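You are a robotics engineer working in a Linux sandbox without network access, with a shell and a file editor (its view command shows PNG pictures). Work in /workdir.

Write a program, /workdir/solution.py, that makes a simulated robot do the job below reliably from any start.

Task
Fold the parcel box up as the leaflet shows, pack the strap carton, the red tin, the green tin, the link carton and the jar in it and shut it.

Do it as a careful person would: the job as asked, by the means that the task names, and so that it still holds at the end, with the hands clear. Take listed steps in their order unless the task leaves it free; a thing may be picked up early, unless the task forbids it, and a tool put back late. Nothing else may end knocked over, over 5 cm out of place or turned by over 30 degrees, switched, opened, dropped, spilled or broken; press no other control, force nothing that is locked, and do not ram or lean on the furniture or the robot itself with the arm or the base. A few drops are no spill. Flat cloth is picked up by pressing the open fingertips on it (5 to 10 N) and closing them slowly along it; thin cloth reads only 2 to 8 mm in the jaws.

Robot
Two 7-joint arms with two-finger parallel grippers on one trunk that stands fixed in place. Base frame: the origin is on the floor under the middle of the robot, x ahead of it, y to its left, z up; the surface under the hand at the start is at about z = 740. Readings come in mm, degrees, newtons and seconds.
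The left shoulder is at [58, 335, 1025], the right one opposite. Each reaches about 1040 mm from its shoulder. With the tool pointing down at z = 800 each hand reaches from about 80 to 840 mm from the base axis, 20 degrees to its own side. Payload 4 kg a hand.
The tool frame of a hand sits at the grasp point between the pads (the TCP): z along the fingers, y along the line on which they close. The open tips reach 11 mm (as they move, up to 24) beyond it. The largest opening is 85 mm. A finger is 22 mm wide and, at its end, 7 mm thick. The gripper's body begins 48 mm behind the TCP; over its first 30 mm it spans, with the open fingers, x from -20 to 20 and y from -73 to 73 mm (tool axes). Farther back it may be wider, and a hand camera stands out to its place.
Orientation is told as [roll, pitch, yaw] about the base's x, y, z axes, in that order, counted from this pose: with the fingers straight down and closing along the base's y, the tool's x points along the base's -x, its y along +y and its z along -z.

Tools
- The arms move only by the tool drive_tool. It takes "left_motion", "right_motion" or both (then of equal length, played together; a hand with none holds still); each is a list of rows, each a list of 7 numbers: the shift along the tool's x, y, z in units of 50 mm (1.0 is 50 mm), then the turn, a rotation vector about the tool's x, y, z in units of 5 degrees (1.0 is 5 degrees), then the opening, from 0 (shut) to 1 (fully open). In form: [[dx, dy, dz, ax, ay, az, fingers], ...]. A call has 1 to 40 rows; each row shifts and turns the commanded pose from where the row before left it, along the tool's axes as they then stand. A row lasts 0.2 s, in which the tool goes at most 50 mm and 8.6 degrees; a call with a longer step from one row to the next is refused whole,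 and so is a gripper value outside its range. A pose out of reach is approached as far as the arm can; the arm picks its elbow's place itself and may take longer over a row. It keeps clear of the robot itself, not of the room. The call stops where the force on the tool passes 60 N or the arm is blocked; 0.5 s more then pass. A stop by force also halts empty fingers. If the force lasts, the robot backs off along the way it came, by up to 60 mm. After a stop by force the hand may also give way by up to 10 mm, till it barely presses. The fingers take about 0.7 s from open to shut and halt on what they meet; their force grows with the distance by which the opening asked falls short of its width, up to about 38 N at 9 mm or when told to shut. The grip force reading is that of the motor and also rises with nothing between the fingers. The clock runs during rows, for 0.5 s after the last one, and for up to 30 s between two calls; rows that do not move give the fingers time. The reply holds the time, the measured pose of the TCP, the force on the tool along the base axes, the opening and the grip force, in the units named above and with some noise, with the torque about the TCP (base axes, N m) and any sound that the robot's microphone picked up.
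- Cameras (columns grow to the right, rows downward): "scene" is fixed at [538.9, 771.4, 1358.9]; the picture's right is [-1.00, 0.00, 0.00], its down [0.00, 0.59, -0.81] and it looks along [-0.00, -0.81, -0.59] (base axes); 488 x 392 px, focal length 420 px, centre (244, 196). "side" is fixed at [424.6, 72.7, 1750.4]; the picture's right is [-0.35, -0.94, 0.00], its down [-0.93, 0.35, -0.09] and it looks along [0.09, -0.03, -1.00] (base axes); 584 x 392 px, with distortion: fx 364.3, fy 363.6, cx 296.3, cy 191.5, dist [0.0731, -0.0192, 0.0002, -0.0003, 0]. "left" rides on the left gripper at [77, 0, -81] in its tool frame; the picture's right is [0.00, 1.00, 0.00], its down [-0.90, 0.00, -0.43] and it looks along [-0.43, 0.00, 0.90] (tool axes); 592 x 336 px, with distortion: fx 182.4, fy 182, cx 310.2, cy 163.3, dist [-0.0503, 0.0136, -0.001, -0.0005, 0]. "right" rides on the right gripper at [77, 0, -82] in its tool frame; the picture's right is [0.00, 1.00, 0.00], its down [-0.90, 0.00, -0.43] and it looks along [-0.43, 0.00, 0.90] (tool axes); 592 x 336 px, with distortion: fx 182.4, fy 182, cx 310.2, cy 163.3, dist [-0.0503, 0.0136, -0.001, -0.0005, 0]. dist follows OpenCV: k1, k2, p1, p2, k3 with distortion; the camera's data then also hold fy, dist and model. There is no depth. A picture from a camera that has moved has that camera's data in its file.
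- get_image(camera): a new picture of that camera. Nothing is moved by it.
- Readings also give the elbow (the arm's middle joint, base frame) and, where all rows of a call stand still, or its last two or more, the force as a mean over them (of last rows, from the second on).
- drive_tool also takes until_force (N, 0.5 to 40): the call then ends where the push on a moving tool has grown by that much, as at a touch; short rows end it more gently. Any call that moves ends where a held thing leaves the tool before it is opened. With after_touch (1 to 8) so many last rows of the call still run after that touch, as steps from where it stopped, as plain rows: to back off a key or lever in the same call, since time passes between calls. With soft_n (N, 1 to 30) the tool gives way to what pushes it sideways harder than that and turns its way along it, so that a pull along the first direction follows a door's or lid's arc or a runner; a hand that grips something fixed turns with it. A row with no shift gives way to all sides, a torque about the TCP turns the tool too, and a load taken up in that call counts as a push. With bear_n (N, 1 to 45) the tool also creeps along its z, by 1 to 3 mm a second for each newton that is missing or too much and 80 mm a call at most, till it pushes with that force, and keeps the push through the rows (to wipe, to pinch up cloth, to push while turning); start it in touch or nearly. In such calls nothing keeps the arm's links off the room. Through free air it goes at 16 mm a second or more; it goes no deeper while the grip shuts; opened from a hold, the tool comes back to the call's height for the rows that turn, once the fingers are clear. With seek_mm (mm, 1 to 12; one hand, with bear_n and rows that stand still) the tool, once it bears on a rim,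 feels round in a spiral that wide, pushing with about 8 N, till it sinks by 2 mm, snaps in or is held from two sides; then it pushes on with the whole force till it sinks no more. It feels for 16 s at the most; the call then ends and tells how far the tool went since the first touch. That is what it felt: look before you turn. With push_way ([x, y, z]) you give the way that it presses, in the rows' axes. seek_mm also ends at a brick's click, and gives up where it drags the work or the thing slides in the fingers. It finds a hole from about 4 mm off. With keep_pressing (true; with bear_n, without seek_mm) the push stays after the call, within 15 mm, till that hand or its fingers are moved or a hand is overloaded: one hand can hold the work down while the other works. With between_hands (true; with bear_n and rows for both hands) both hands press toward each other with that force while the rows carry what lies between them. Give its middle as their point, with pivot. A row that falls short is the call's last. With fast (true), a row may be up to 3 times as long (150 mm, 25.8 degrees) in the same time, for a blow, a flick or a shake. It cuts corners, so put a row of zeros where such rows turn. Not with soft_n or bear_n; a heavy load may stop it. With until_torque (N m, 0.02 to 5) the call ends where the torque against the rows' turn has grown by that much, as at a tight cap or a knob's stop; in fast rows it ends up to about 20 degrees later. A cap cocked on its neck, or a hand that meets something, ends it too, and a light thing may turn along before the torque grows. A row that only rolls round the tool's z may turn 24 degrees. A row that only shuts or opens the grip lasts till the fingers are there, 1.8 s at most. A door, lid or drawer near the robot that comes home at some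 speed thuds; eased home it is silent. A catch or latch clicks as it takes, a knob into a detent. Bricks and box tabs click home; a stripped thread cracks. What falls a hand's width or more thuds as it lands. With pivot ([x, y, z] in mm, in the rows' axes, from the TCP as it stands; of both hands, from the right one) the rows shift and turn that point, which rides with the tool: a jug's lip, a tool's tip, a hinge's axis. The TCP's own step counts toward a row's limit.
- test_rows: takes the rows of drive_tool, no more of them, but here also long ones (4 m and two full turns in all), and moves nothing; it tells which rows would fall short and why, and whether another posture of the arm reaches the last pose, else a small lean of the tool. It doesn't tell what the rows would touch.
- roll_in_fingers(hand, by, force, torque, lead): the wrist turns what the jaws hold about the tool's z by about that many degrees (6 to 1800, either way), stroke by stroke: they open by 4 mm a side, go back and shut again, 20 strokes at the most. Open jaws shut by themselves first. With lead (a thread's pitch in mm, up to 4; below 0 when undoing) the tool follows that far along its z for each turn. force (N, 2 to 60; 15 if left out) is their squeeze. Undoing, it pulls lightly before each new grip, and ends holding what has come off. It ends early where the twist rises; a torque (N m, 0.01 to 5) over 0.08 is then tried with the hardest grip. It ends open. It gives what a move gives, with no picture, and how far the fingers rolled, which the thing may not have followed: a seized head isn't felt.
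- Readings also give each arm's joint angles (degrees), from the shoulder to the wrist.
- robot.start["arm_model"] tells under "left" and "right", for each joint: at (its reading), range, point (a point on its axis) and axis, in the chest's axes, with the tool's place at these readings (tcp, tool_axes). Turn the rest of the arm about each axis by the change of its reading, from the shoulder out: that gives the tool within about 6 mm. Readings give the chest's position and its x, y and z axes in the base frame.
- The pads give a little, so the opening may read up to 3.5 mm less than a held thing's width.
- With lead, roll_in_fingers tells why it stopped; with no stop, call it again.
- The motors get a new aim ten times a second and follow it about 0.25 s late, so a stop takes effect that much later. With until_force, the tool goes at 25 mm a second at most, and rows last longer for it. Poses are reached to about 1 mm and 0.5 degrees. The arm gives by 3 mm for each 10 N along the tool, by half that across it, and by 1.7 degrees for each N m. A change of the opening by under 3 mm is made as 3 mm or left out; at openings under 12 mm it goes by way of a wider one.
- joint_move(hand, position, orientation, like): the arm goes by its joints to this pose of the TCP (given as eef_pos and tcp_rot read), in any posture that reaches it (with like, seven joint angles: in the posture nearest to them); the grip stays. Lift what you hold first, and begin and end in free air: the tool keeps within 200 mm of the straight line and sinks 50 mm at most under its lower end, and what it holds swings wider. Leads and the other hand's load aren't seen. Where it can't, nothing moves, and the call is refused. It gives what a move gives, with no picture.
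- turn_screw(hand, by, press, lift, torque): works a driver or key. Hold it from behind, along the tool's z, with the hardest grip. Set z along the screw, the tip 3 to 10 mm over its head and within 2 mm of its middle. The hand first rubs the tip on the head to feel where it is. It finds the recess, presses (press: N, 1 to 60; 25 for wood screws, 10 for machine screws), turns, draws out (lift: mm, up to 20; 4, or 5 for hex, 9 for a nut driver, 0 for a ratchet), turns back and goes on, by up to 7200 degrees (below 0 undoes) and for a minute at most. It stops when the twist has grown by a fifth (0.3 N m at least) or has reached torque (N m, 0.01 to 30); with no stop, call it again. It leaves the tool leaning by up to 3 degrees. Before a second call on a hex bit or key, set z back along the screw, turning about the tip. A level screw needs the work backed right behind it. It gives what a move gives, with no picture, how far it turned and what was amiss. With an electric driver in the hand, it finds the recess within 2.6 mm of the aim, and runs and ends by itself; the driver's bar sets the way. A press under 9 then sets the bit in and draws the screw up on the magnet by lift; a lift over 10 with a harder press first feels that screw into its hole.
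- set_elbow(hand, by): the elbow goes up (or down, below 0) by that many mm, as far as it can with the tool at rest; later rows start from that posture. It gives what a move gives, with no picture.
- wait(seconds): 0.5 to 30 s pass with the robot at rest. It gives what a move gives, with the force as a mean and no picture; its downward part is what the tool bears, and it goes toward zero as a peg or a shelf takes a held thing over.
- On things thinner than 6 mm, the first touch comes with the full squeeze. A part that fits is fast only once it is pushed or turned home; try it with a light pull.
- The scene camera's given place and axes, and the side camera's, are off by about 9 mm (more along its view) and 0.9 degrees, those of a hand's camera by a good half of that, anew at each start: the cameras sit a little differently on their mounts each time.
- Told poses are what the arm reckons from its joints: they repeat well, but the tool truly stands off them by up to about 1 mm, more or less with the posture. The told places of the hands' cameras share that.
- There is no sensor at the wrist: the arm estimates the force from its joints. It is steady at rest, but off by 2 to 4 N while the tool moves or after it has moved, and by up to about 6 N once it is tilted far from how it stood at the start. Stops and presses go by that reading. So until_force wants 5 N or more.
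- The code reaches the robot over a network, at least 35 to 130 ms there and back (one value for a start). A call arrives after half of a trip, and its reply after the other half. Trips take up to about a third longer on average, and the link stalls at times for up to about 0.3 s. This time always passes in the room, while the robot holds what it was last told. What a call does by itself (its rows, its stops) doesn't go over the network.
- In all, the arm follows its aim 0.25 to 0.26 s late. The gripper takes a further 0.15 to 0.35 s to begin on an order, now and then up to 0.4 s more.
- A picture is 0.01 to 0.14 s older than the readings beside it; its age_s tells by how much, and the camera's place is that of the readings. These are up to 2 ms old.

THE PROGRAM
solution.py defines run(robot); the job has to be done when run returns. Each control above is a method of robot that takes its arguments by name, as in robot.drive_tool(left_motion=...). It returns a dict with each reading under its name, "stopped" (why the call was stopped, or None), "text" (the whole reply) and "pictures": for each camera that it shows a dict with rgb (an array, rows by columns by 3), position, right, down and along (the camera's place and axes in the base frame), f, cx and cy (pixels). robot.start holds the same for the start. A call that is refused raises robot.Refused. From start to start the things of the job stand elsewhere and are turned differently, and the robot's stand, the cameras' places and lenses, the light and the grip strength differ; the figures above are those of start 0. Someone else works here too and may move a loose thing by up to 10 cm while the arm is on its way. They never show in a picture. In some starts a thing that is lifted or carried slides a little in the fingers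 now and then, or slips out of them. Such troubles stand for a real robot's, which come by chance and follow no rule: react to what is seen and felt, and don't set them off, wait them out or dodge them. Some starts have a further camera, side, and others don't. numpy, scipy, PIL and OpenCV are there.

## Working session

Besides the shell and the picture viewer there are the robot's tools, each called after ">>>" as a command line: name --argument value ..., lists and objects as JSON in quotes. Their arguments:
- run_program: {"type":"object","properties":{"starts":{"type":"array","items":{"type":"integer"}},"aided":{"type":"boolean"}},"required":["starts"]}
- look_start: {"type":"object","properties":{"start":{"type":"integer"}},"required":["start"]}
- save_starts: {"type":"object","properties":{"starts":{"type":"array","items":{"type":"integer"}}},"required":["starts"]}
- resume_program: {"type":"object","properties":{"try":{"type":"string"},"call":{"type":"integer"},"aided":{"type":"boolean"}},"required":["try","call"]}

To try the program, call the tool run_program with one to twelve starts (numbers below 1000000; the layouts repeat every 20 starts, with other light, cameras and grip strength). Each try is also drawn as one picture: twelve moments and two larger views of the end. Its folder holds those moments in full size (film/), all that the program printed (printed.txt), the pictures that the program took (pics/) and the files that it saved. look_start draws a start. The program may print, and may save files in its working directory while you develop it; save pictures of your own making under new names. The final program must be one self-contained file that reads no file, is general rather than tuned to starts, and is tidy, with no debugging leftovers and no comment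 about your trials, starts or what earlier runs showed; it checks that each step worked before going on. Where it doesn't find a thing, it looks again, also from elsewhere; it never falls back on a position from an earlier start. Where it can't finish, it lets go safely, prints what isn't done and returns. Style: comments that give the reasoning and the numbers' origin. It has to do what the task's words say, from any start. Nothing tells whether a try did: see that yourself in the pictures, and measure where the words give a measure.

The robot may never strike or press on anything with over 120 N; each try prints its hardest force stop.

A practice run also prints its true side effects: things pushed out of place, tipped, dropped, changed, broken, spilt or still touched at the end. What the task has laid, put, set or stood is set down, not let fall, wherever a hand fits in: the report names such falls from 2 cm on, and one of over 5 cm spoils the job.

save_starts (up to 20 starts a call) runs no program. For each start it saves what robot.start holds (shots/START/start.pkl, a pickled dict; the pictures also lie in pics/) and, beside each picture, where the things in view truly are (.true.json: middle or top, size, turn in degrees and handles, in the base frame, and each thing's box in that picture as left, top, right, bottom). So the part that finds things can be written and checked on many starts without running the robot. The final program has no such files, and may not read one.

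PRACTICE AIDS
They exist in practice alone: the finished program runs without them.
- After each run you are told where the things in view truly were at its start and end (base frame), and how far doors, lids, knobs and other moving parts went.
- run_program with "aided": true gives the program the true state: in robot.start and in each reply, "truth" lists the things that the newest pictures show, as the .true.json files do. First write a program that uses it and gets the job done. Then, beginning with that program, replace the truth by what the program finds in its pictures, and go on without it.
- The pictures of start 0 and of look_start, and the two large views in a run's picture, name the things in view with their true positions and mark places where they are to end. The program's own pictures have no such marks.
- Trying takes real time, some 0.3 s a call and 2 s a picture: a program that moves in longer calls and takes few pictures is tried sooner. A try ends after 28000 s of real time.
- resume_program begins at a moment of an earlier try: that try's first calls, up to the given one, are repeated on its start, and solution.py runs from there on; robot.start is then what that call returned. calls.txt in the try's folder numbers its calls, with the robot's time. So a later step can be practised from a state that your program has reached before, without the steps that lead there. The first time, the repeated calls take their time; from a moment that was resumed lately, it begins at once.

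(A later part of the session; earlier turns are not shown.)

```bash
cd /workdir/w && cat p/d_job.py p/f_pack.py
```

```text
# ---------------------------------------------------------------------------------------------
# Finding the box.
# ---------------------------------------------------------------------------------------------
TABLE = 740.0                            # as the task tells it; a touch checks it
TRIES = 5
SIDES = (-1, 1)


def across(y):
    """A wall shows against the table only from across the box, so there is an outlook on each side."""
    return [(-70, y, 0), (70, y, 0)]


class Frame:
    """The box's axes as one hand sees them: x is mirrored, if need be, to point to that hand's side."""

    def __init__(self, box, side):
        self.box, self.side = box, side
        self.hand = "left" if side * sind(box.yaw) > 0 else "right"
        self.other = OTHER[self.hand]
        self.ahead = 90 if sind(box.yaw) < 0 else 270      # the heading that leads away from the robot

    @classmethod
    def of(cls, box, hand):
        return cls(box, 1 if SIGN[hand] * sind(box.yaw) > 0 else -1)

    def way(self, angle):
        """The heading in the base frame of a heading in this one."""
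        return self.box.yaw + (angle if self.side > 0 else 180 - angle)

    def point(self, x, y, z=0.0):
        return self.box.world((self.side * x, y, z))

    def local(self, point):
        return self.box.local(point) * [self.side, 1, 1]

    def pose(self, x, y, z, camera, *leans, gap=0.0):
        """leans: pairs of degrees and the heading toward which the tool's top leans."""
        lean = sum((tilt * level(self.way(toward)) for tilt, toward in leans), np.zeros(3))
        return Pose(self.point(x, y, z), self.way(camera), lean, gap)


class Room:
    """The table's near edge, and how far each place on the table is from anything but the box."""

    def __init__(self, views, box):
        self.grid = Grid((560, 0, box.origin[2]), 560, 4.0)
        points = self.grid.points()
        bare, own = np.zeros((2, self.grid.size, self.grid.size), bool)
        for view in views:
            card, table = view.kinds(points)
            bare |= table
            own |= cv2.dilate(view.shadow(box.solids(), self.grid) & card, np.ones((3, 3), np.uint8)) > 0
        own |= self.grid.draw(box.solids()) > 0
        # The near edge: a line through the first bare cells of most columns.
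        solid = cv2.morphologyEx(bare.astype(np.uint8), cv2.MORPH_OPEN, np.ones((5, 5), np.uint8))
        columns = np.flatnonzero(solid.any(0) & (np.abs(points[0, :, 1]) < 450))
        first = points[solid.argmax(0)[columns], columns, :2]
        half = len(first) // 2
        slope = np.median((first[-half:, 0] - first[:half, 0]) / (first[-half:, 1] - first[:half, 1]))
        self.edge = np.poly1d([slope, np.percentile(first[:, 0] - slope * first[:, 1], 35)])
        taken = ~bare & ~own & (self.inside(points) > 8)
        self.taken = cv2.morphologyEx(taken.astype(np.uint8), cv2.MORPH_OPEN, np.ones((3, 3), np.uint8))
        self.distance = cv2.distanceTransform(1 - self.taken, cv2.DIST_L2, 5) * self.grid.cell

    def inside(self, points):
        """How far points lie beyond the near edge."""
        return points[..., 0] - self.edge(points[..., 1])

    def clearance(self, points):
        return self.grid.read(self.distance, np.atleast_2d(points))


class Eyes:
    """Moves the hands through free air, takes pictures with them and keeps track of the box."""

    def __init__(self, rig):
        self.rig, self.table = rig, TABLE
        self.mounts = {h: np.zeros(6) for h in HANDS}
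        self.box = self.room = None
        self.doubts = {}                             # creases under work, with the range they may be in
        self.outlooks = across(20)                   # from where those creases show: x, y and camera heading
        self.ceiling = 110.0                         # fingertips at this height clear the whole box

    def nearer_hand(self, y=0.0):
        """The hand on whose side of the robot a point of the box's middle line lies."""
        return "left" if self.box.world((0, y, 0))[1] > 0 else "right"

    def travel(self, hand, goal, height=None, **options):
        """Through free air to a pose. The arm's error there is taken out for the moves that follow."""
        way = self.rig.route(hand, goal, self.table + (self.ceiling if height is None else height))
        self.rig.move(hand, *way, goal, still=1, **options)
        error = np.linalg.norm(self.rig.lag(hand))
        if error > 3 and np.linalg.norm(self.rig.force(hand)) > 10:
            raise Hitch("something is in the hand's way")
        if error > 1.2:
            self.rig.aim[hand] = self.rig.pose(hand)
            self.rig.move(hand, goal, **options)

    def lift(self, hand):
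        """Lets go of any card and takes the hand off the work along its fingers, so that it drags nothing."""
        if self.rig.aim[hand].tip[2] < self.table + self.ceiling - 1:
            here = self.rig.pose(hand)
            if self.rig.gap(hand) > here.gap + 1.5:
                here = here.but(gap=min(self.rig.gap(hand) + 22, STROKE))
                self.rig.move(hand, here, still=4)
            self.rig.move(hand, here.but(-15 * here.axes[:, 2]), step=8)

    def withdraw(self, hand):
        """Parks a hand at its own side, out of the other's way and view."""
        goal = Pose((380, 440 * SIGN[hand], self.table + 220), 0)
        if np.linalg.norm(self.rig.aim[hand].tip - goal.tip) > 20:
            self.lift(hand)
            self.rig.move(hand, *self.rig.route(hand, goal, self.table + self.ceiling), goal)
            self.rig.set_posture(hand)

    def picture(self, hand):
        picture = self.rig.robot.get_image(camera=hand)["pictures"][hand]
        return View(picture, self.table, self.mounts[hand], self.room and self.room.edge, self.rig.gap(hand))

    def look(self, hand, spot, camera=0.0, height=320.0):
        """A picture from about above a spot, or from as near to that as the arm gets."""
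        # The camera looks 25 degrees toward the fingers, so it stands back a little.
        pose = Pose(np.array([*spot[:2], self.table + height - CAMERA_UP])
                    + level(camera) * (0.22 * height - CAMERA_OUT), camera)
        pose = self.rig.in_reach(hand, pose)
        self.rig.move(hand, *self.rig.route(hand, pose, self.table + self.ceiling), pose, still=3)
        return self.picture(hand)                    # the still rows: a picture may be 0.14 s old

    def survey(self):
        """Finds the flat blank, feels for the table and calibrates both hand cameras."""
        views = [View(picture, TABLE) for picture in self.rig.last["pictures"].values()]
        for hand in HANDS:
            self.rig.set_posture(hand)
        for attempt in range(TRIES):
            self.box = search(views, Box((520, 0, self.table), 0), np.arange(0, 360, 5), 300)
            near = self.nearer_hand()
            self.withdraw(OTHER[near])
            if not attempt:
                self.feel_table(near)
            views = []
            for hand in (near, OTHER[near]):
                self.mounts[hand][:] = 0
                self.withdraw(OTHER[hand])
                # Views from all round and from two heights tell the mount from the blank's place.
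                for camera, height in ((0, 330), (-100, 250), (-170, 330), (80, 280)):
                    views.append(self.look(hand, self.box.world((0, 55, 0)), camera * SIGN[hand], height))
            self.box, share = fit(views, search(views, self.box, np.arange(-6, 7, 2), 40), calibrate=True)
            if share > 0.9:
                self.room = Room(views, self.box)
                return
            views = views[-4:]
        raise Hitch("the blank was not found")

    def feel_table(self, hand):
        above = Pose(self.box.world((0, 0, 30)), 0)
        self.travel(hand, above)
        self.rig.move(hand, above.but(-Z * 55), step=5, until_force=12)
        felt = self.rig.pose(hand).tip[2] - CARD
        self.rig.move(hand, above, step=10, still=3)
        self.rig.aim[hand] = self.rig.pose(hand)     # the stop left the commanded pose a little off
        if abs(felt - TABLE) > 2.5:                  # the arm's own error is over 1 mm
            self.table = self.box.origin[2] = felt

    def read(self, views):
        """Fits the box to pictures: where it was, else near there, else wherever it may have been pushed."""
        best = (self.box, 0.0)
        for reach, turns in ((0, ()), (20, range(-6, 7, 3)), (140, range(-40, 41, 5))):
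            box = search(views, self.box, turns, reach)
            for _ in range(2):
                for name, (low, high) in self.doubts.items():
                    box = scan(views, box, name, np.arange(low, high + 1, 3))
                slack = {name: 4.0 if name in self.doubts else 1.5 for name, angle in box.angles.items() if angle}
                box, share = fit(views, box, slack)
            best = max(best, (box, share), key=lambda found: found[1])
            if best[1] > 0.93:
                break
        return best

    def locate(self):
        """Brings the box's place and angles up to date, looking again from elsewhere if need be."""
        hand = self.nearer_hand()
        self.lift(hand)
        self.withdraw(OTHER[hand])
        views = []
        for turn, higher in ((0, 190), (-60, 230), (50, 260)):
            views += [self.look(hand, Frame.of(self.box, hand).point(x, y), (camera + turn) * SIGN[hand],
                                self.ceiling + higher)
                      for x, y, camera in self.outlooks]
            box, share = self.read(views)
            if share > 0.8:
                break
        if share < 0.55:
            raise Hitch("the box was not found")
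        self.box = box


# ---------------------------------------------------------------------------------------------
# Packing and shutting.
# ---------------------------------------------------------------------------------------------
SQUEEZE = 12.0                           # asked that much narrower than a thing, the grip is at its hardest
CARRY = 58.0                             # a carried thing's foot: 13 mm over the walls, in case it slides
HOVER = 75.0                             # the fingertips' height for a close look


def hull(pose):
    """Points on the lowest faces of the fingers, of the gripper's body and of the camera."""
    tips = tip_length(pose.gap)
    points = [(x, s * (pose.gap / 2 + out), tips) for x in (-11, 11) for s in SIDES for out in (0, 14)]
    points += [(x, y, -48) for x in (-20, 20) for y in np.linspace(-73, 73, 7)]
    points += [(x, y, -70) for x in (-35, 50, 75, 100) for y in (-30, 0, 30)]
    return pose.tcp + np.array(points) @ pose.axes.T


def headroom(pose, obstacles):
    """How close a hand passes to any of some points on its way straight down to a pose."""
    apart = hull(pose)[:, None] - obstacles
    apart[..., 2] = np.maximum(apart[..., 2], 0)
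    return np.linalg.norm(apart, axis=-1).min()


class Packer(Folder):
    """Packs the things and shuts the lid."""

    def __init__(self, rig):
        super().__init__(rig)
        self.views, self.packed = [], {}

    def overview(self, number):
        """Pictures of the table to both sides of the box; each time they are taken from other places."""
        self.views = []
        for hand in HANDS:
            self.withdraw(OTHER[hand])
            self.views += [self.look(hand, (x, SIGN[hand] * (280 + 60 * (number % 2))),
                                     SIGN[hand] * wrap(camera - 70 * number), 380)
                           for x, camera in ((300, -90), (480, 0), (660, 0))]
        self.room = Room(self.views, self.box)

    def in_box(self, thing, hand):
        """Looks where the box is, and where a thing stands on its floor: its foot and yaw, or None."""
        self.withdraw(OTHER[hand])
        view = self.look(hand, self.box.world((0, -20, 0)), 0, self.ceiling + CAMERA_UP)
        box, share = self.read([view])
        if share > 0.9:
            self.box = box
        else:
            self.locate()
        misfit, foot, yaw = thing.spot(view, self.box.world((0, 0, CARD)), 110, alone=False)
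        inside = np.all(np.abs(self.box.local(foot)[:2]) < [SIDE_X - 10, BASE_Y - 10])
        return (foot, yaw) if misfit < 1 and inside else None

    def find(self, thing, number):
        """Where a thing stands on the table, as well as the overview tells."""
        for again in range(TRIES):
            if again or number or not self.views:
                self.overview(number + again)
            misfit, foot, yaw = min((thing.spot(view, np.array([*view.eye[:2], self.table]), 300)
                                     for view in self.views), key=lambda found: found[0])
            if misfit < 0.5 + 0.2 * again:
                return foot, yaw
        raise Hitch("it was not found")

    def berth(self, thing):
        return self.box.world((*thing.place, CARD)), self.box.yaw + thing.turn

    def plan(self, thing, foot, yaw, hands=HANDS):
        """The hand, the camera's heading at the thing and in the box, and the pitch that keeps both in reach."""
        obstacles = np.concatenate([self.box.carry(RIM_PANEL, RIM_PLACE),
                                    *[other.solid(*found) for other, found in self.packed.items()]])

        def cost(hand, foot, camera, pitch, margin):
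            pose = thing.grip(foot, camera, pitch, margin)
            spans = [self.rig.span(hand, pose.but(Z * z)) for z in (0, HOVER)]
            roll = abs(wrap(camera - heading(pose.wrist - self.rig.shoulder[hand])))
            return (20 * max(0, NEAREST - min(spans), max(spans) - FARTHEST) + 0.03 * roll + max(0, roll - 140)
                    + 5 * max(0, margin - headroom(pose, obstacles)))
        berth, turn = self.berth(thing)
        options = []
        for hand in hands:
            for pitch in (0, -7, 7, -14, 14):
                put = min((cost(hand, berth, camera, pitch, 5), camera) for camera in (turn, turn + 180))
                for camera in range(0, 360, 15) if thing.round else (yaw, yaw + 180):
                    fingers = foot + np.outer(SIDES, level(camera + 90)) * (thing.width / 2 + 22)
                    crowding = 3 * max(0, 14 - self.room.clearance(fingers).min())
                    options.append((put[0] + cost(hand, foot, camera, pitch, 12) + crowding + 2 * abs(pitch)
                                    + 30 * (SIGN[hand] * foot[1] < 0), hand, camera, put[1] - turn, pitch))
        return min(options)[1:]

    def pick(self, thing, foot, yaw):
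        """Grips a thing after a close look. Gives the hand, and the flip and pitch that it will have in the box."""
        for _ in range(TRIES):
            hand, camera, flip, pitch = self.plan(thing, foot, yaw)
            self.withdraw(OTHER[hand])
            self.lift(hand)
            self.travel(hand, thing.grip(foot, camera, pitch, 12).but(z=self.table + HOVER))
            self.rig.wait(0.5)
            view, expected = self.picture(hand), (foot, yaw)
            misfit, foot, yaw = thing.spot(view, foot, 130, alone=foot[2] == self.table)
            if misfit > 1:
                raise Hitch("it is no longer where it was")
            foot, yaw = thing.measure(view, foot, yaw)
            turn = 0 if thing.round else wrap(2 * (yaw - expected[1])) / 2
            if np.linalg.norm(foot - expected[0]) < 12 and abs(turn) < 12:
                break
        grip = thing.grip(foot, camera + turn, pitch, 12 if foot[2] == self.table else 5)
        self.rig.move(hand, grip.but(z=foot[2] + thing.height + 30))
        self.rig.move(hand, grip, step=8, until_force=8)
        if self.rig.last["stopped"]:
            raise Hitch("a finger came down on something")
        grip = thing.grip(foot, camera + turn, pitch, 0)
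        self.rig.move(hand, grip.opened(thing.width - SQUEEZE), still=6)
        if not self.holds(hand, thing):
            raise Hitch("the fingers missed it")
        return hand, flip, pitch

    def holds(self, hand, thing):
        """The pads give, so the gap may read up to 3.5 mm too narrow."""
        return -5 < self.rig.gap(hand) - thing.width < 3

    def carry(self, hand, thing, goal):
        """Takes a held thing low and round the open lid to above a pose."""
        start, height = self.rig.aim[hand], self.table + CARRY + thing.height - BITE
        self.rig.move(hand, start.but(z=height), step=15, laden=True)
        x, y, _ = self.box.local(start.tip)
        if y > 40 and abs(x) + y > 190:
            wide = np.copysign(max(abs(x), WING_X + 75), x)
            self.rig.move(hand, *[Pose([*self.box.world((wide, along, 0))[:2], height], start.camera, start.lean, start.gap)
                                  for along in (y, 0)], step=25, laden=True)
        self.rig.move(hand, *self.rig.route(hand, goal, height), step=25, still=3, laden=True)
        if not self.holds(hand, thing):
            raise Hitch("it slipped out")

    def set_down(self, hand, thing, goal):
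        """Lowers a held thing till it stands, and lets go."""
        self.rig.move(hand, goal.but(z=self.rig.aim[hand].tip[2]), laden=True)
        self.rig.move(hand, goal.but(-6 * Z), step=5, until_force=7, laden=True)
        here = self.rig.pose(hand)
        # One that slid in the fingers stands early too, but by less than any thing is high.
        if here.tip[2] > goal.tip[2] + 15:
            raise Hitch("it came down on something")
        self.rig.move(hand, here.opened(thing.width + 10), still=5)
        self.rig.move(hand, here.opened(thing.width + 10).but(z=self.table + HOVER), step=15)

    def bring(self, thing, hand, flip, pitch):
        """Sets a held thing in its place. If that fails with it still in the fingers, it is put back."""
        source = self.rig.aim[hand]

        def goal():
            foot, turn = self.berth(thing)
            return thing.grip(foot, turn + flip, pitch, 0).opened(source.gap)
        try:
            self.carry(hand, thing, goal())
            # This close, a picture is less exact than the last look was, but it shows if the box was moved.
            box, share = self.read([self.picture(hand)])
            if share > 0.8 and np.linalg.norm(box.origin - self.box.origin) + 2 * abs(box.yaw - self.box.yaw) > 6:
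                self.box = box
            self.set_down(hand, thing, goal())
        except Hitch:
            if self.holds(hand, thing):
                self.carry(hand, thing, source)
                self.set_down(hand, thing, source)
            raise

    def stow(self, thing, number):
        """Finds a thing, takes it to its place and looks whether it is there."""
        # After a hitch it may have slipped into the box.
        found = number and self.in_box(thing, self.nearer_hand())
        if not found or np.linalg.norm(found[0] - self.berth(thing)[0]) > 9:
            hand, flip, pitch = self.pick(thing, *found or self.find(thing, number))
            self.bring(thing, hand, flip, pitch)
            found = self.in_box(thing, hand)
        if found:
            self.packed[thing] = found
        return bool(found)

    def tilt_lid(self, frame):
        """Sets the crease between the back wall and the lid, which then rests at about 35 degrees."""
        lean = self.reaching_lean(frame, -15, 235)
        self.begin(frame, frame.pose(-15, 200, self.ceiling, 90, (lean, 0)))
        self.hold_corner(frame)
        self.swing_lid(frame, -15, lean, 64)
        self.locate()

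    def tuck_flap(self, frame):
        """One finger pushes the lid down while the other bends the flap in, till it is behind the front wall."""
        def span(front, back, z):
            return frame.pose(0, (front + back) / 2, z, 0, gap=back - front)

        def behind(back, lid, out):
            y, z = self.on_lid(back, lid, out)
            return span(y - STROKE, y, z + 3)
        back, lid = self.box.angles["back"], self.box.angles["lid"]
        first = behind(back - 14, lid - 6, 112).but(z=behind(back, lid, 108).tip[2])
        self.begin(frame, first.but(z=self.table + self.ceiling))
        self.hold_corner(frame)
        self.rig.move(frame.hand, first, step=15)
        # The finger slides toward the crease as the lid comes down, so that the other passes the flap.
        way = [behind(b, max(a, lid + 3), out) for b, a, out in (
            (back + 10, 38, 112), (80, 38, 110), (90, 40, 100), (90, 50, 88), (90, 60, 76), (90, 68, 66))]
        self.rig.move(frame.hand, *way, step=8)
        # The flap then points straight down, 14 mm inside the front wall, and is let go as it enters.
        for front, z in ((-69, 72), (-59, 72), (-52, 72), (-52, 66), (-53, 60), (-57, 55), (-69, 53)):
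            self.rig.move(frame.hand, span(front, 6, z), step=3, still=2)
        self.rig.move(frame.hand, span(-75, 6, 53), span(-75, 6, 110), step=8)
        self.lift(frame.other)
        self.withdraw(frame.other)

    def press_lid(self, frame):
        """Presses the lid home, a little past level, and lets its crease set."""
        self.travel(frame.hand, frame.pose(0, -45, 90, 0), 110)
        self.rig.move(frame.hand, frame.pose(0, -45, 43, 0), step=3, until_force=20)
        self.rig.wait(SETTLE)
        self.rig.move(frame.hand, frame.pose(0, -45, 70, 0), step=4)

    def shut(self, number):
        self.doubts = {"back": (24, 96), "lid": (-9, 99)}
        self.outlooks = [(-70, 20, 0), (200, 0, 90)]                 # only a slanting view shows a lid that is ajar
        frame = Frame.of(self.box, self.nearer_hand())
        if self.box.angles["lid"] < 25:
            self.tilt_lid(frame)
            frame = Frame.of(self.box, frame.hand)
        if self.box.angles["lid"] < 75:
            self.tuck_flap(frame)
        self.press_lid(frame)
        self.box.angles.update(back=88, lid=92, flap=88)
        self.locate()
        return self.box.angles["back"] > 80 and self.box.angles["back"] + self.box.angles["lid"] > 174

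    def pack(self):
        if self.box.origin[0] > 600:                 # the front wall is on the far side, at the end of the reach
            self.attempt("sliding the box", self.slide, lambda edge: 540, [(0, 0, 0)],
                         [(x, y, 0) for x in (-100, 100) for y in (-60, 90)])
        for thing in THINGS:
            self.attempt("packing the " + thing.name, self.stow, thing)
        self.attempt("shutting the lid", self.shut)


def run(robot):
    job = Packer(Rig(robot))
    stages = {"finding the blank": job.survey, "folding the box": job.fold, "packing and shutting it": job.pack}
    try:
        for stage in list(stages):
            stages[stage]()
            del stages[stage]
    except (Hitch, robot.Refused) as hitch:
        print(f"Gave up, since {hitch}. Not done: {', '.join(stages)}.")
    for hand in HANDS:
        try:
            job.withdraw(hand)
        except (Hitch, robot.Refused) as hitch:
            print(f"The {hand} hand could not be taken clear: {hitch}")
```

```bash
cd /workdir/w && cat p/e_fold.py
```

```text
# ---------------------------------------------------------------------------------------------
# Folding.
# ---------------------------------------------------------------------------------------------
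# A crease that is held at an angle for 6 s comes to rest at 0.6 of it.
SETTLE, KEEP = 6.5, 0.6
GIVE = 9.0                               # arms and card give: a crease bends that much less than asked
HALF_X, HALF_Y = 11.0, 7.0               # the shut fingertips' half size along the tool's x and y
STIFFNESS = 3.0                          # N for each mm that the tool is asked into a thing


def lowest(pose):
    """How far the fingertips' lowest corner lies under their middle."""
    return HALF_X * abs(pose.axes[2, 0]) + (HALF_Y + pose.gap / 2) * abs(pose.axes[2, 1])


def standing(pose):
    """The pose raised so that its lowest corner is where its middle was."""
    return pose.but(Z * lowest(pose))


class Folder(Eyes):
    """The steps of the leaflet."""

    def attempt(self, what, step, *arguments):
        """Runs a step until it reports that it worked. After a hitch the box is looked at afresh."""
        self.doubts, self.outlooks, lost = {}, across(20), False
        for number in range(TRIES):
            try:
                if lost:
                    self.locate()
                    lost = False
                if step(*arguments, number):
                    return
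            except (Hitch, self.rig.robot.Refused) as hitch:
                print(f"{what}: {hitch}")
                lost = True
        raise Hitch(f"{what} did not work")

    def begin(self, frame, waiting):
        """Takes the working hand to where it waits, clear of the place that the other will hold."""
        self.withdraw(frame.other)
        self.travel(frame.hand, waiting)

    def hold(self, hand, pose, force, bias=(0, 0, 0), height=None):
        """Sets a hand on the card and presses. bias loads it against the push that is to come."""
        pose = standing(pose)
        self.travel(hand, pose.but(Z * 5), height)
        self.rig.move(hand, pose.but(-Z * force / STIFFNESS), step=3, still=3)
        felt = self.rig.force(hand)[2]
        if felt < 0.3 * force:
            raise Hitch("the holding hand found nothing to press on")
        # A leaning hand is softer, so the rest of the way goes by the force that the first part gave.
        self.rig.move(hand, pose.but(bias - Z * force / STIFFNESS * min(force / felt, 2)), step=3, still=2)

    def reaching_lean(self, frame, x, y):
        """The least lean toward its own side with which a hand reaches a spot on the table."""
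        return next((tilt for tilt in range(0, 22, 2)
                     if self.rig.span(frame.hand, frame.pose(x, y, 0, 0, (tilt, 0))) < FARTHEST), 22)

    def pusher(self, frame, crease, outward, lean=0.0, flank=False):
        """Poses of the shut fingers by where their face is: how far out from a crease, and how high.

        The face is a finger's back, which takes least room but has a ledge 6 mm from the tip, or
        else the flat flank. The fingers lean in a little, so that this face meets the table.
        """
        camera = outward if flank else 0 if outward % 180 else frame.ahead

        def at(out, z):
            x, y, _ = np.array([*crease, 0]) + level(outward) * (out + (HALF_X if flank else HALF_Y))
            return standing(frame.pose(x, y, z, camera, (1, outward + 180), (lean, 0)))
        return at

    def lift_edge(self, hand, at, depth, way, number, seconds=0.0):
        """Lifts a flat panel's edge along a way, given as (out, z, share of the push), and lets it down again.

        No finger gets under 3 mm card, but friction lifts an edge that is pressed with 15 to 20 N.
        Tells whether the edge was still felt at the top.
        """
        outward, start = at(1, 0).tip - at(0, 0).tip, depth + 5 + 3 * (number % 3)
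        self.travel(hand, at(start + 2, 6))
        self.rig.move(hand, at(start, -5), step=3, still=1)
        self.rig.move(hand, at(depth - 12, -5), step=4, still=2)
        preload = 12 * float(np.clip(19 / max(self.rig.force(hand) @ outward, 1), 1, 1.7))
        self.rig.move(hand, at(depth - preload, -4), step=4, still=1)
        self.rig.move(hand, *[at(out - preload * share, z) for out, z, share in way], step=4.5, still=1)
        felt = self.rig.lag(hand) @ outward > 2.5
        if felt and seconds:
            self.rig.wait(seconds)
        top = way[-1][1]
        self.rig.move(hand, at(depth - 6, top + 4), at(depth + 14, top - 4), step=10)
        return felt

    def bend_panel(self, hand, at, depth, angle):
        """Gets under a panel that stands off the table, bends it to an angle and lets it set."""
        arm, scale = 0.72 * depth, depth / WALL
        self.rig.move(hand, at(depth + 8, 5), step=12)
        self.rig.move(hand, at(depth - 2, 6), at(30.5 * scale, 17 * scale), at(15.5 * scale, 25 * scale),
                      *[at(arm * cosd(a) - 1.5 * sind(a), 1.5 + arm * sind(a) + 1.5 * cosd(a))
                        for a in np.linspace(90, angle, 6)], step=4.5)
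        self.rig.wait(SETTLE)
        self.rig.move(hand, at(0, depth), at(20, depth + 15), step=10)

    def crease(self, hand, name, at, depth, angle, number):
        """Folds a side, a wing or the flap while the other hand holds."""
        self.doubts[name] = (0, 120)
        if self.box.angles.get(name, 0) < 15:
            # Lifted to about 50 degrees, it springs back to about 25.
            self.lift_edge(hand, at, depth, [(depth * cosd(a), 0.3 + (depth - 7) * sind(a) + min(a / 3, 2), 1 - a / 120)
                                             for a in range(4, 49, 4)], number)
        else:
            self.travel(hand, at(depth + 8, depth))
        self.bend_panel(hand, at, depth, angle)
        self.box.angles[name] = KEEP * (angle - GIVE)

    def freest(self, frame, spots):
        """The first of some spots for the fingers that has room around it, else the one with most."""
        room = self.room.clearance([frame.point(*spot) for spot in spots])
        return spots[int(np.argmax(np.minimum(room, 30)))]

    def hold_across(self, frame, x, y, bias=0.0):
        """The other hand presses with two fingertips, so that the card can't turn, leaning out of the way."""
        self.hold(frame.other, frame.pose(x, y, CARD, 0, (25, 180), gap=51), 34, bias * level(frame.way(0)))

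    def fold_side(self, side, number):
        """Beyond about 140 degrees the ears meet the flat walls and bend back, so the side stops there."""
        frame, name = Frame(self.box, side), ("side", side)
        _, y = self.freest(frame, [(165, y) for y in (0, -15, 15, -30, 30, -45, 45)])
        self.begin(frame, frame.pose(175, y, 130, frame.ahead))
        self.hold_across(frame, -45, y)
        self.crease(frame.hand, name, self.pusher(frame, (SIDE_X, y), 0), WALL, 160, number)
        self.doubts.update({(ear, side): (-45, 6) for ear in ("front ear", "back ear")})
        self.locate()
        return self.box.angles[name] > 75

    def fold_ears(self, side, number):
        """The ears stand upright on the side; the fingers sweep each of them round, inward.

        They push low down and flat on: higher up they would tip the side in and jam the ear on the card.
        """
        frame = Frame(self.box, side)
        names = {-1: ("front ear", side), 1: ("back ear", side)}
        self.doubts = {**{name: (-45, 120) for name in names.values()}, ("side", side): (60, 105)}
        self.begin(frame, frame.pose(175, 0, 130, frame.ahead))
        self.hold_across(frame, -45, 0)
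        for end, name in names.items():
            now = self.box.angles.get(name, 0)
            if now > 70:
                continue

            def at(a, z=8.0):
                along, behind = np.array([-sind(a), end * cosd(a)]), np.array([cosd(a), end * sind(a)])
                x, y = [SIDE_X, end * EAR_Y] + 36 * along + (HALF_X + CARD / 2) * behind
                return frame.pose(x, y, z, end * max(a, 0) + 180 * (end * sind(frame.ahead) < 0))
            self.travel(frame.hand, at(min(now, 0) - 25, 60), 70)
            self.rig.move(frame.hand, *[at(a) for a in np.linspace(min(now, 0) - 25, 145, 20)], step=9)
            self.rig.wait(SETTLE)
            self.rig.move(frame.hand, *[at(a) for a in range(130, 69, -15)], at(70, 70), step=12)
            self.box.angles[name] = 87
        # The ears' sweep leaves the side leaning out; it stays where it is pushed, within a few degrees.
        square = self.pusher(frame, (SIDE_X, 0), 0)
        self.travel(frame.hand, square(25, 28), 70)
        self.rig.move(frame.hand, square(-0.5, 28), step=4, still=4)
        self.rig.move(frame.hand, square(25, 28), step=12)
        self.locate()
        return min(self.box.angles[name] for name in names.values()) > 65

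    def plan_slide(self, ideal, spots, supported):
        """The best place near the ideal x to which the box slides without touching anything.

        spots need room for the fingers there, and the supported points must be on the table.
        """
        box, room = self.box, self.room
        rim = box.carry(RIM_PANEL, RIM_PLACE)
        rim = box.local(rim[rim[:, 2] < self.table + 30][::3])
        askew = wrap(2 * (box.yaw + 90)) / 2
        options = []
        for turn in np.linspace(0, -askew, 1 + int(abs(askew) / 4)):
            for dx in range(-200, 201, 10):
                for dy in range(-140, 141, 20):
                    goal = box.but(shift=(dx, dy), turn=turn)
                    cost = (abs(goal.origin[0] - ideal) + 0.5 * abs(goal.origin[1]) + 3 * abs(askew + turn)
                            + 0.15 * np.hypot(dx, dy) + 20 * bool(dx or dy or turn)
                            + 20 * max(0, 15 - room.inside(goal.world([*supported, *spots])).min())
                            + 10 * max(0, 30 - room.clearance(goal.world(spots)).min()))
                    options.append((cost, dx, dy, turn))
        # What already lies close to the card may stay so, but mustn't come closer.
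        least = np.minimum(room.clearance(box.world(rim)) - 2, 8)
        for _, dx, dy, turn in sorted(options):
            way = [box.but(shift=(dx * t, dy * t), turn=turn * t).world(rim) for t in np.linspace(1, 0, 12, False)]
            if all(np.all(room.clearance(points) >= least) for points in way):
                return box.but(shift=(dx, dy), turn=turn)
        return box

    def map_room(self):
        """Looks to both sides of the box for what stands there now."""
        views = []
        for hand in HANDS:
            self.withdraw(OTHER[hand])
            views += [self.look(hand, self.box.world((0, 50, 0)) + Y * SIGN[hand] * out, camera * SIGN[hand], 380)
                      for out, camera in ((150, -90), (40, 0))]
        box, share = self.read(views)
        if share > 0.55:
            self.box = box
        self.room = Room(views, self.box)

    def slide(self, ideal, spots, supported, number):
        """Takes the box by a side wall and slides it to where the next steps are in reach."""
        self.map_room()
        goal = self.plan_slide(ideal(self.room.edge(0)), np.array(spots, float), np.array(supported, float))
        start, turn = self.box, goal.yaw - self.box.yaw
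        if np.linalg.norm(goal.origin - start.origin) < 5 and abs(turn) < 2:
            return True
        hand = "left" if start.origin[1] + goal.origin[1] > 0 else "right"
        self.withdraw(OTHER[hand])

        def grip(t, z=22.0, gap=0.0):
            frame = Frame.of(start.but(shift=(goal.origin - start.origin) * t, turn=turn * t), hand)
            return frame.pose(SIDE_X, 10, z, frame.ahead, gap=gap)
        self.travel(hand, grip(0, 60, 36))
        self.rig.move(hand, grip(0, gap=36), step=12)
        self.rig.move(hand, grip(0), still=4)
        self.rig.move(hand, *[grip(t) for t in np.linspace(0.2, 1, 5)], step=10, still=1)
        self.rig.move(hand, grip(1, gap=30), still=4)
        self.box = goal
        self.locate()
        return np.linalg.norm(self.box.origin - goal.origin) < 20 or number > 0

    def roll_front(self, frame):
        """Rolls the front wall, its top and the inner wall over the ears, and stays on the inner wall."""
        hand, lean = frame.hand, self.reaching_lean(frame, 0, -180)
        at = self.pusher(frame, (0, -BASE_Y), 270, lean, flank=True)
        self.begin(frame, at(105, 130))
        self.hold(frame.other, frame.pose(-15, 52, CARD, -30, (30, 150)), 30, -10 * level(frame.way(90)))
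        if self.box.angles.get("front", 0) < 25:
            # A first lift curls the card, so that its edge then meets the fingers 15 mm from their tip.
            curl = [(90, 12, 1), (86, 26, 1), (79, 34, 0.8), (71, 41, 0.7)]
            if not any(self.lift_edge(hand, at, -FRONT_EDGE - BASE_Y, curl, number, 4) for number in range(3)):
                raise Hitch("the card's edge did not come up")
            self.rig.move(hand, at(98, 1), step=12)
            # The edge then rides on the fingers' face, up and over. Pushed lower down, the front
            # wall would go past upright and lever the sides apart.
            way = [at(88 * cosd(a) - 12, 88 * sind(a) - 4.5 - a / 12) for a in np.linspace(4, 75, 13)]
            way += [at(-8, 78), at(-26, 76), at(-40, 64)]
        else:
            # Once it has been rolled and let go, it stays curled, with its edge some 65 mm up.
            self.travel(hand, at(75, 50))
            way = [at(35, 58), at(10, 64), at(-12, 64), at(-30, 58)]
        self.rig.move(hand, *way, standing(frame.pose(0, -33, 47, 270, (max(12, lean), 0))), step=5)
        here = self.rig.aim[frame.other]
        self.rig.move(frame.other, here.but(8 * level(frame.way(90)) - 14 * here.axes[:, 2]), step=20)
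        self.rig.move(frame.other, here.but(-60 * level(frame.way(0)) + 120 * Z))

    def lock_front(self, frame):
        """One hand squeezes both walls together, which sets the tabs over their slots; the other presses."""
        def pinch(y, z, gap):
            return frame.pose(-62, y, z, 180, (12, 180), gap=gap)

        def finger(x, y, z, camera=270):
            return frame.pose(x, y, z, camera, (12, 0))
        # The inner finger first comes down close to the fold, which squares the narrow top and pushes
        # the ears down. Else the inner wall would bend over them and leave the tabs too high.
        self.travel(frame.other, pinch(-65.5, 62, 23))
        self.rig.move(frame.other, pinch(-65.5, 36, 23), step=3, still=2)
        self.rig.move(frame.hand, finger(0, -28, 36), finger(0, -26, 19), step=4)
        # The squeeze needs the lever of the wall's edge, and follows that edge down its arc.
        self.rig.move(frame.other, pinch(-62, 50, 30), pinch(-53, 50, 54), pinch(-53, 20, 54), step=8)
        self.rig.move(frame.other, pinch(-56, 14, 43), pinch(-59, 9, 32), pinch(-61, 8, 25), step=2, still=1)
        # The tabs may dig into the base on their way. With the base held down, the rising grip draws them clear.
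        self.rig.move(frame.hand, finger(0, -22, 12), finger(0, -22, -9), step=6)
        self.rig.move(frame.other, pinch(-64, 9, 14), pinch(-65, 9, 0), step=2, still=4)
        for z in (14, 19, 24, 29):
            if self.rig.gap(frame.other) > 12.5:
                self.rig.move(frame.other, pinch(-65, z, 0), step=2, still=5)
        self.rig.move(frame.other, pinch(-65, 9, 0), step=3)
        self.rig.move(frame.hand, finger(0, -24, 80), finger(35, -64, 80, 0), step=15)
        self.hold(frame.hand, finger(35, -64, 47, 0), 35, height=80)
        self.rig.move(frame.other, pinch(-65, 2, 0), step=3)
        self.rig.move(frame.other, pinch(-65, 9, 40), still=5)
        self.rig.move(frame.other, pinch(-65, 110, 40))

    def fold_front(self, number):
        frame = Frame.of(self.box, self.nearer_hand(-120))
        self.doubts = {"front": (0, 90)}
        pressed = self.box.angles.get("front", 0) > 80
        if pressed:                                  # it stands, but a tab has not been heard to take
            self.withdraw(frame.other)
            for x in (58, -58):
                self.hold(frame.hand, frame.pose(x, -64, 46, 0), 38, height=70)
                self.lift(frame.hand)
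        else:
            self.rig.clicks = 0
            self.roll_front(frame)
            self.lock_front(frame)
            self.box.angles["front"] = 90 if self.rig.clicks else 50
        self.locate()
        return self.box.angles["front"] > 80 and (self.rig.clicks >= 2 or pressed)

    def fold_wing(self, side, number):
        frame, name = Frame(self.box, side), ("wing", side)
        self.outlooks = across(150)
        _, y = self.freest(frame, [(153, y) for y in (189, 178, 200, 168, 210)])
        self.begin(frame, frame.pose(165, y, 130, frame.ahead))
        self.hold_across(frame, -30, y, 5)
        self.crease(frame.hand, name, self.pusher(frame, (WING_X, y), 0), TUCK, 162 + 3 * number, number)
        self.locate()
        return self.box.angles[name] > 84

    def lid_frame(self):
        """The frame of the hand that is nearer to the flap, and where along the flap it works."""
        frame = Frame.of(self.box, self.nearer_hand(FLAP_Y))
        x = next((x for x in (0, 20, 40) if not self.reaching_lean(frame, x, 292)), 55)
        return frame, x, self.reaching_lean(frame, x, 292)

    def fold_flap(self, number):
        """The flap is left short of square: its spring against the front wall keeps the lid shut."""
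        frame, x, lean = self.lid_frame()
        at = self.pusher(frame, (x, FLAP_Y), 90, lean)
        self.outlooks = across(FLAP_Y + 60 * sind(self.box.yaw))     # the camera then stands over the crease
        self.begin(frame, at(TUCK + 7, 130))
        self.hold(frame.other, frame.pose(x - 10, 145, CARD, 20, (30, 200)), 32, 8 * level(frame.way(90)))
        self.crease(frame.hand, "flap", at, TUCK, 120, number)
        self.locate()
        return self.box.angles["flap"] > 58

    def hold_front(self, frame):
        """The other hand grips the front wall, so that the box can neither turn nor tip."""
        grip = frame.pose(-55, -65.5, 18, 180, (12, 180))
        self.travel(frame.other, grip.but(Z * 44, gap=36))
        self.rig.move(frame.other, grip.but(gap=36), step=12)
        self.rig.move(frame.other, grip, still=5)
        self.rig.move(frame.other, grip.but(-3 * Z))

    def hold_corner(self, frame):
        """The other hand presses on a front corner, where the lid and its wings pass it."""
        self.hold(frame.other, frame.pose(-110, -61, 42.5, 180, (20, 180)), 22)

    @staticmethod
    def on_lid(back, lid, out=LID):
        """y and z of the point on the lid's outer face that lies out mm from its crease."""
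        both = back + lid
        return (BASE_Y + WALL * cosd(back) + out * cosd(both) + CARD / 2 * sind(both),
                CARD / 2 + WALL * sind(back) + out * sind(both) - CARD / 2 * cosd(both))

    def swing_lid(self, frame, x, lean, lid):
        """Pushes the back wall upright and the lid on to an angle, lets both set and eases off."""
        def at(y, z):
            # The camera's side of the fingers is straight for 70 mm, so the lid's edge slides along it.
            return frame.pose(x, y + HALF_X, z, 90, (1.5, 270), (lean, 0))
        now = self.box.angles["back"], self.box.angles["lid"]
        y, z = self.on_lid(*now)
        self.travel(frame.hand, at(min(y + 28, 252), max(z - 40, 8)))
        # The fingers rise faster than the lid's edge: friction then pulls the lid straight, not crooked.
        way = [at(y, z - below) for back, below in zip(np.linspace(now[0], 90, 7), np.linspace(36, 10, 7))
               for y, z in [self.on_lid(back, now[1] + 6)] if z - below > 8]
        over = [at(*self.on_lid(90, a, 116)) for a in (25, 45, lid) if now[1] + 10 < a <= lid]
        self.rig.move(frame.hand, *way, *over, step=8)
        self.rig.wait(SETTLE)
        self.box.angles.update(back=KEEP * 90, lid=KEEP * lid)
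        away = [at(*self.on_lid(back, KEEP * lid, 116)) for back in (85, 70, 55, 42)]
        self.rig.move(frame.hand, *over[-2::-1], *away, away[-1].but(z=self.table + self.ceiling), step=10)

    def raise_back(self, number):
        """Lifts the lid by its flap, which creases the back wall, then pushes that wall upright."""
        self.doubts = {"back": (0, 90), "lid": (-9, 60)}
        frame, x, lean = self.lid_frame()
        self.begin(frame, frame.pose(x, FLAP_Y, self.ceiling, 0, (lean, 0)))
        self.hold_front(frame)
        self.ceiling = 215.0
        if self.box.angles.get("back", 0) < 12:
            def pinch(a, gap, out=0.0, up=0.0):
                y, z = self.on_lid(a, 0)
                return frame.pose(x, y + out, z + 14 + up, 0, (a / 3, 270), (lean, 0), gap=gap)
            self.travel(frame.hand, pinch(0, 46, 4, 40))
            self.rig.move(frame.hand, pinch(0, 46, 4), step=12)
            self.rig.move(frame.hand, pinch(0, 0), still=4)
            self.rig.move(frame.hand, *[pinch(a, 0) for a in range(5, 46, 5)], step=10)
            self.rig.wait(SETTLE)
            self.rig.move(frame.hand, *[pinch(a, 0) for a in (38, 31, 24)], step=10)
            self.rig.move(frame.hand, pinch(24, 46), still=4)
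            self.rig.move(frame.hand, pinch(24, 46, 4, 60), step=15)
            self.box.angles.update(back=18, lid=0)
        self.swing_lid(frame, x, lean, 0)
        self.locate()
        return self.box.angles["back"] > 35

    def fold(self):
        for side in SIDES:
            self.attempt("folding a side", self.fold_side, side)
        for side in SIDES[::-1]:
            self.attempt("folding two ears", self.fold_ears, side)
        facing = sind(self.box.yaw) < 0              # the front wall is toward the robot
        self.attempt("sliding the box", self.slide, lambda edge: 440 if facing else 490, [(0, -182, 0)],
                     [(x, y, 0) for x in (-80, 80) for y in (-145, 110)])
        self.attempt("folding the front", self.fold_front)
        self.attempt("sliding the box", self.slide, lambda edge: 410 if facing else 560,
                     [(-153, 189, 0), (153, 189, 0), (-40, 292, 0), (40, 292, 0)],
                     [(x, y, 0) for x in (-100, 100) for y in (-60, 260)])
        for side in SIDES:
            self.attempt("folding a wing", self.fold_wing, side)
        self.attempt("folding the flap", self.fold_flap)
        self.attempt("raising the back wall", self.raise_back)
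```

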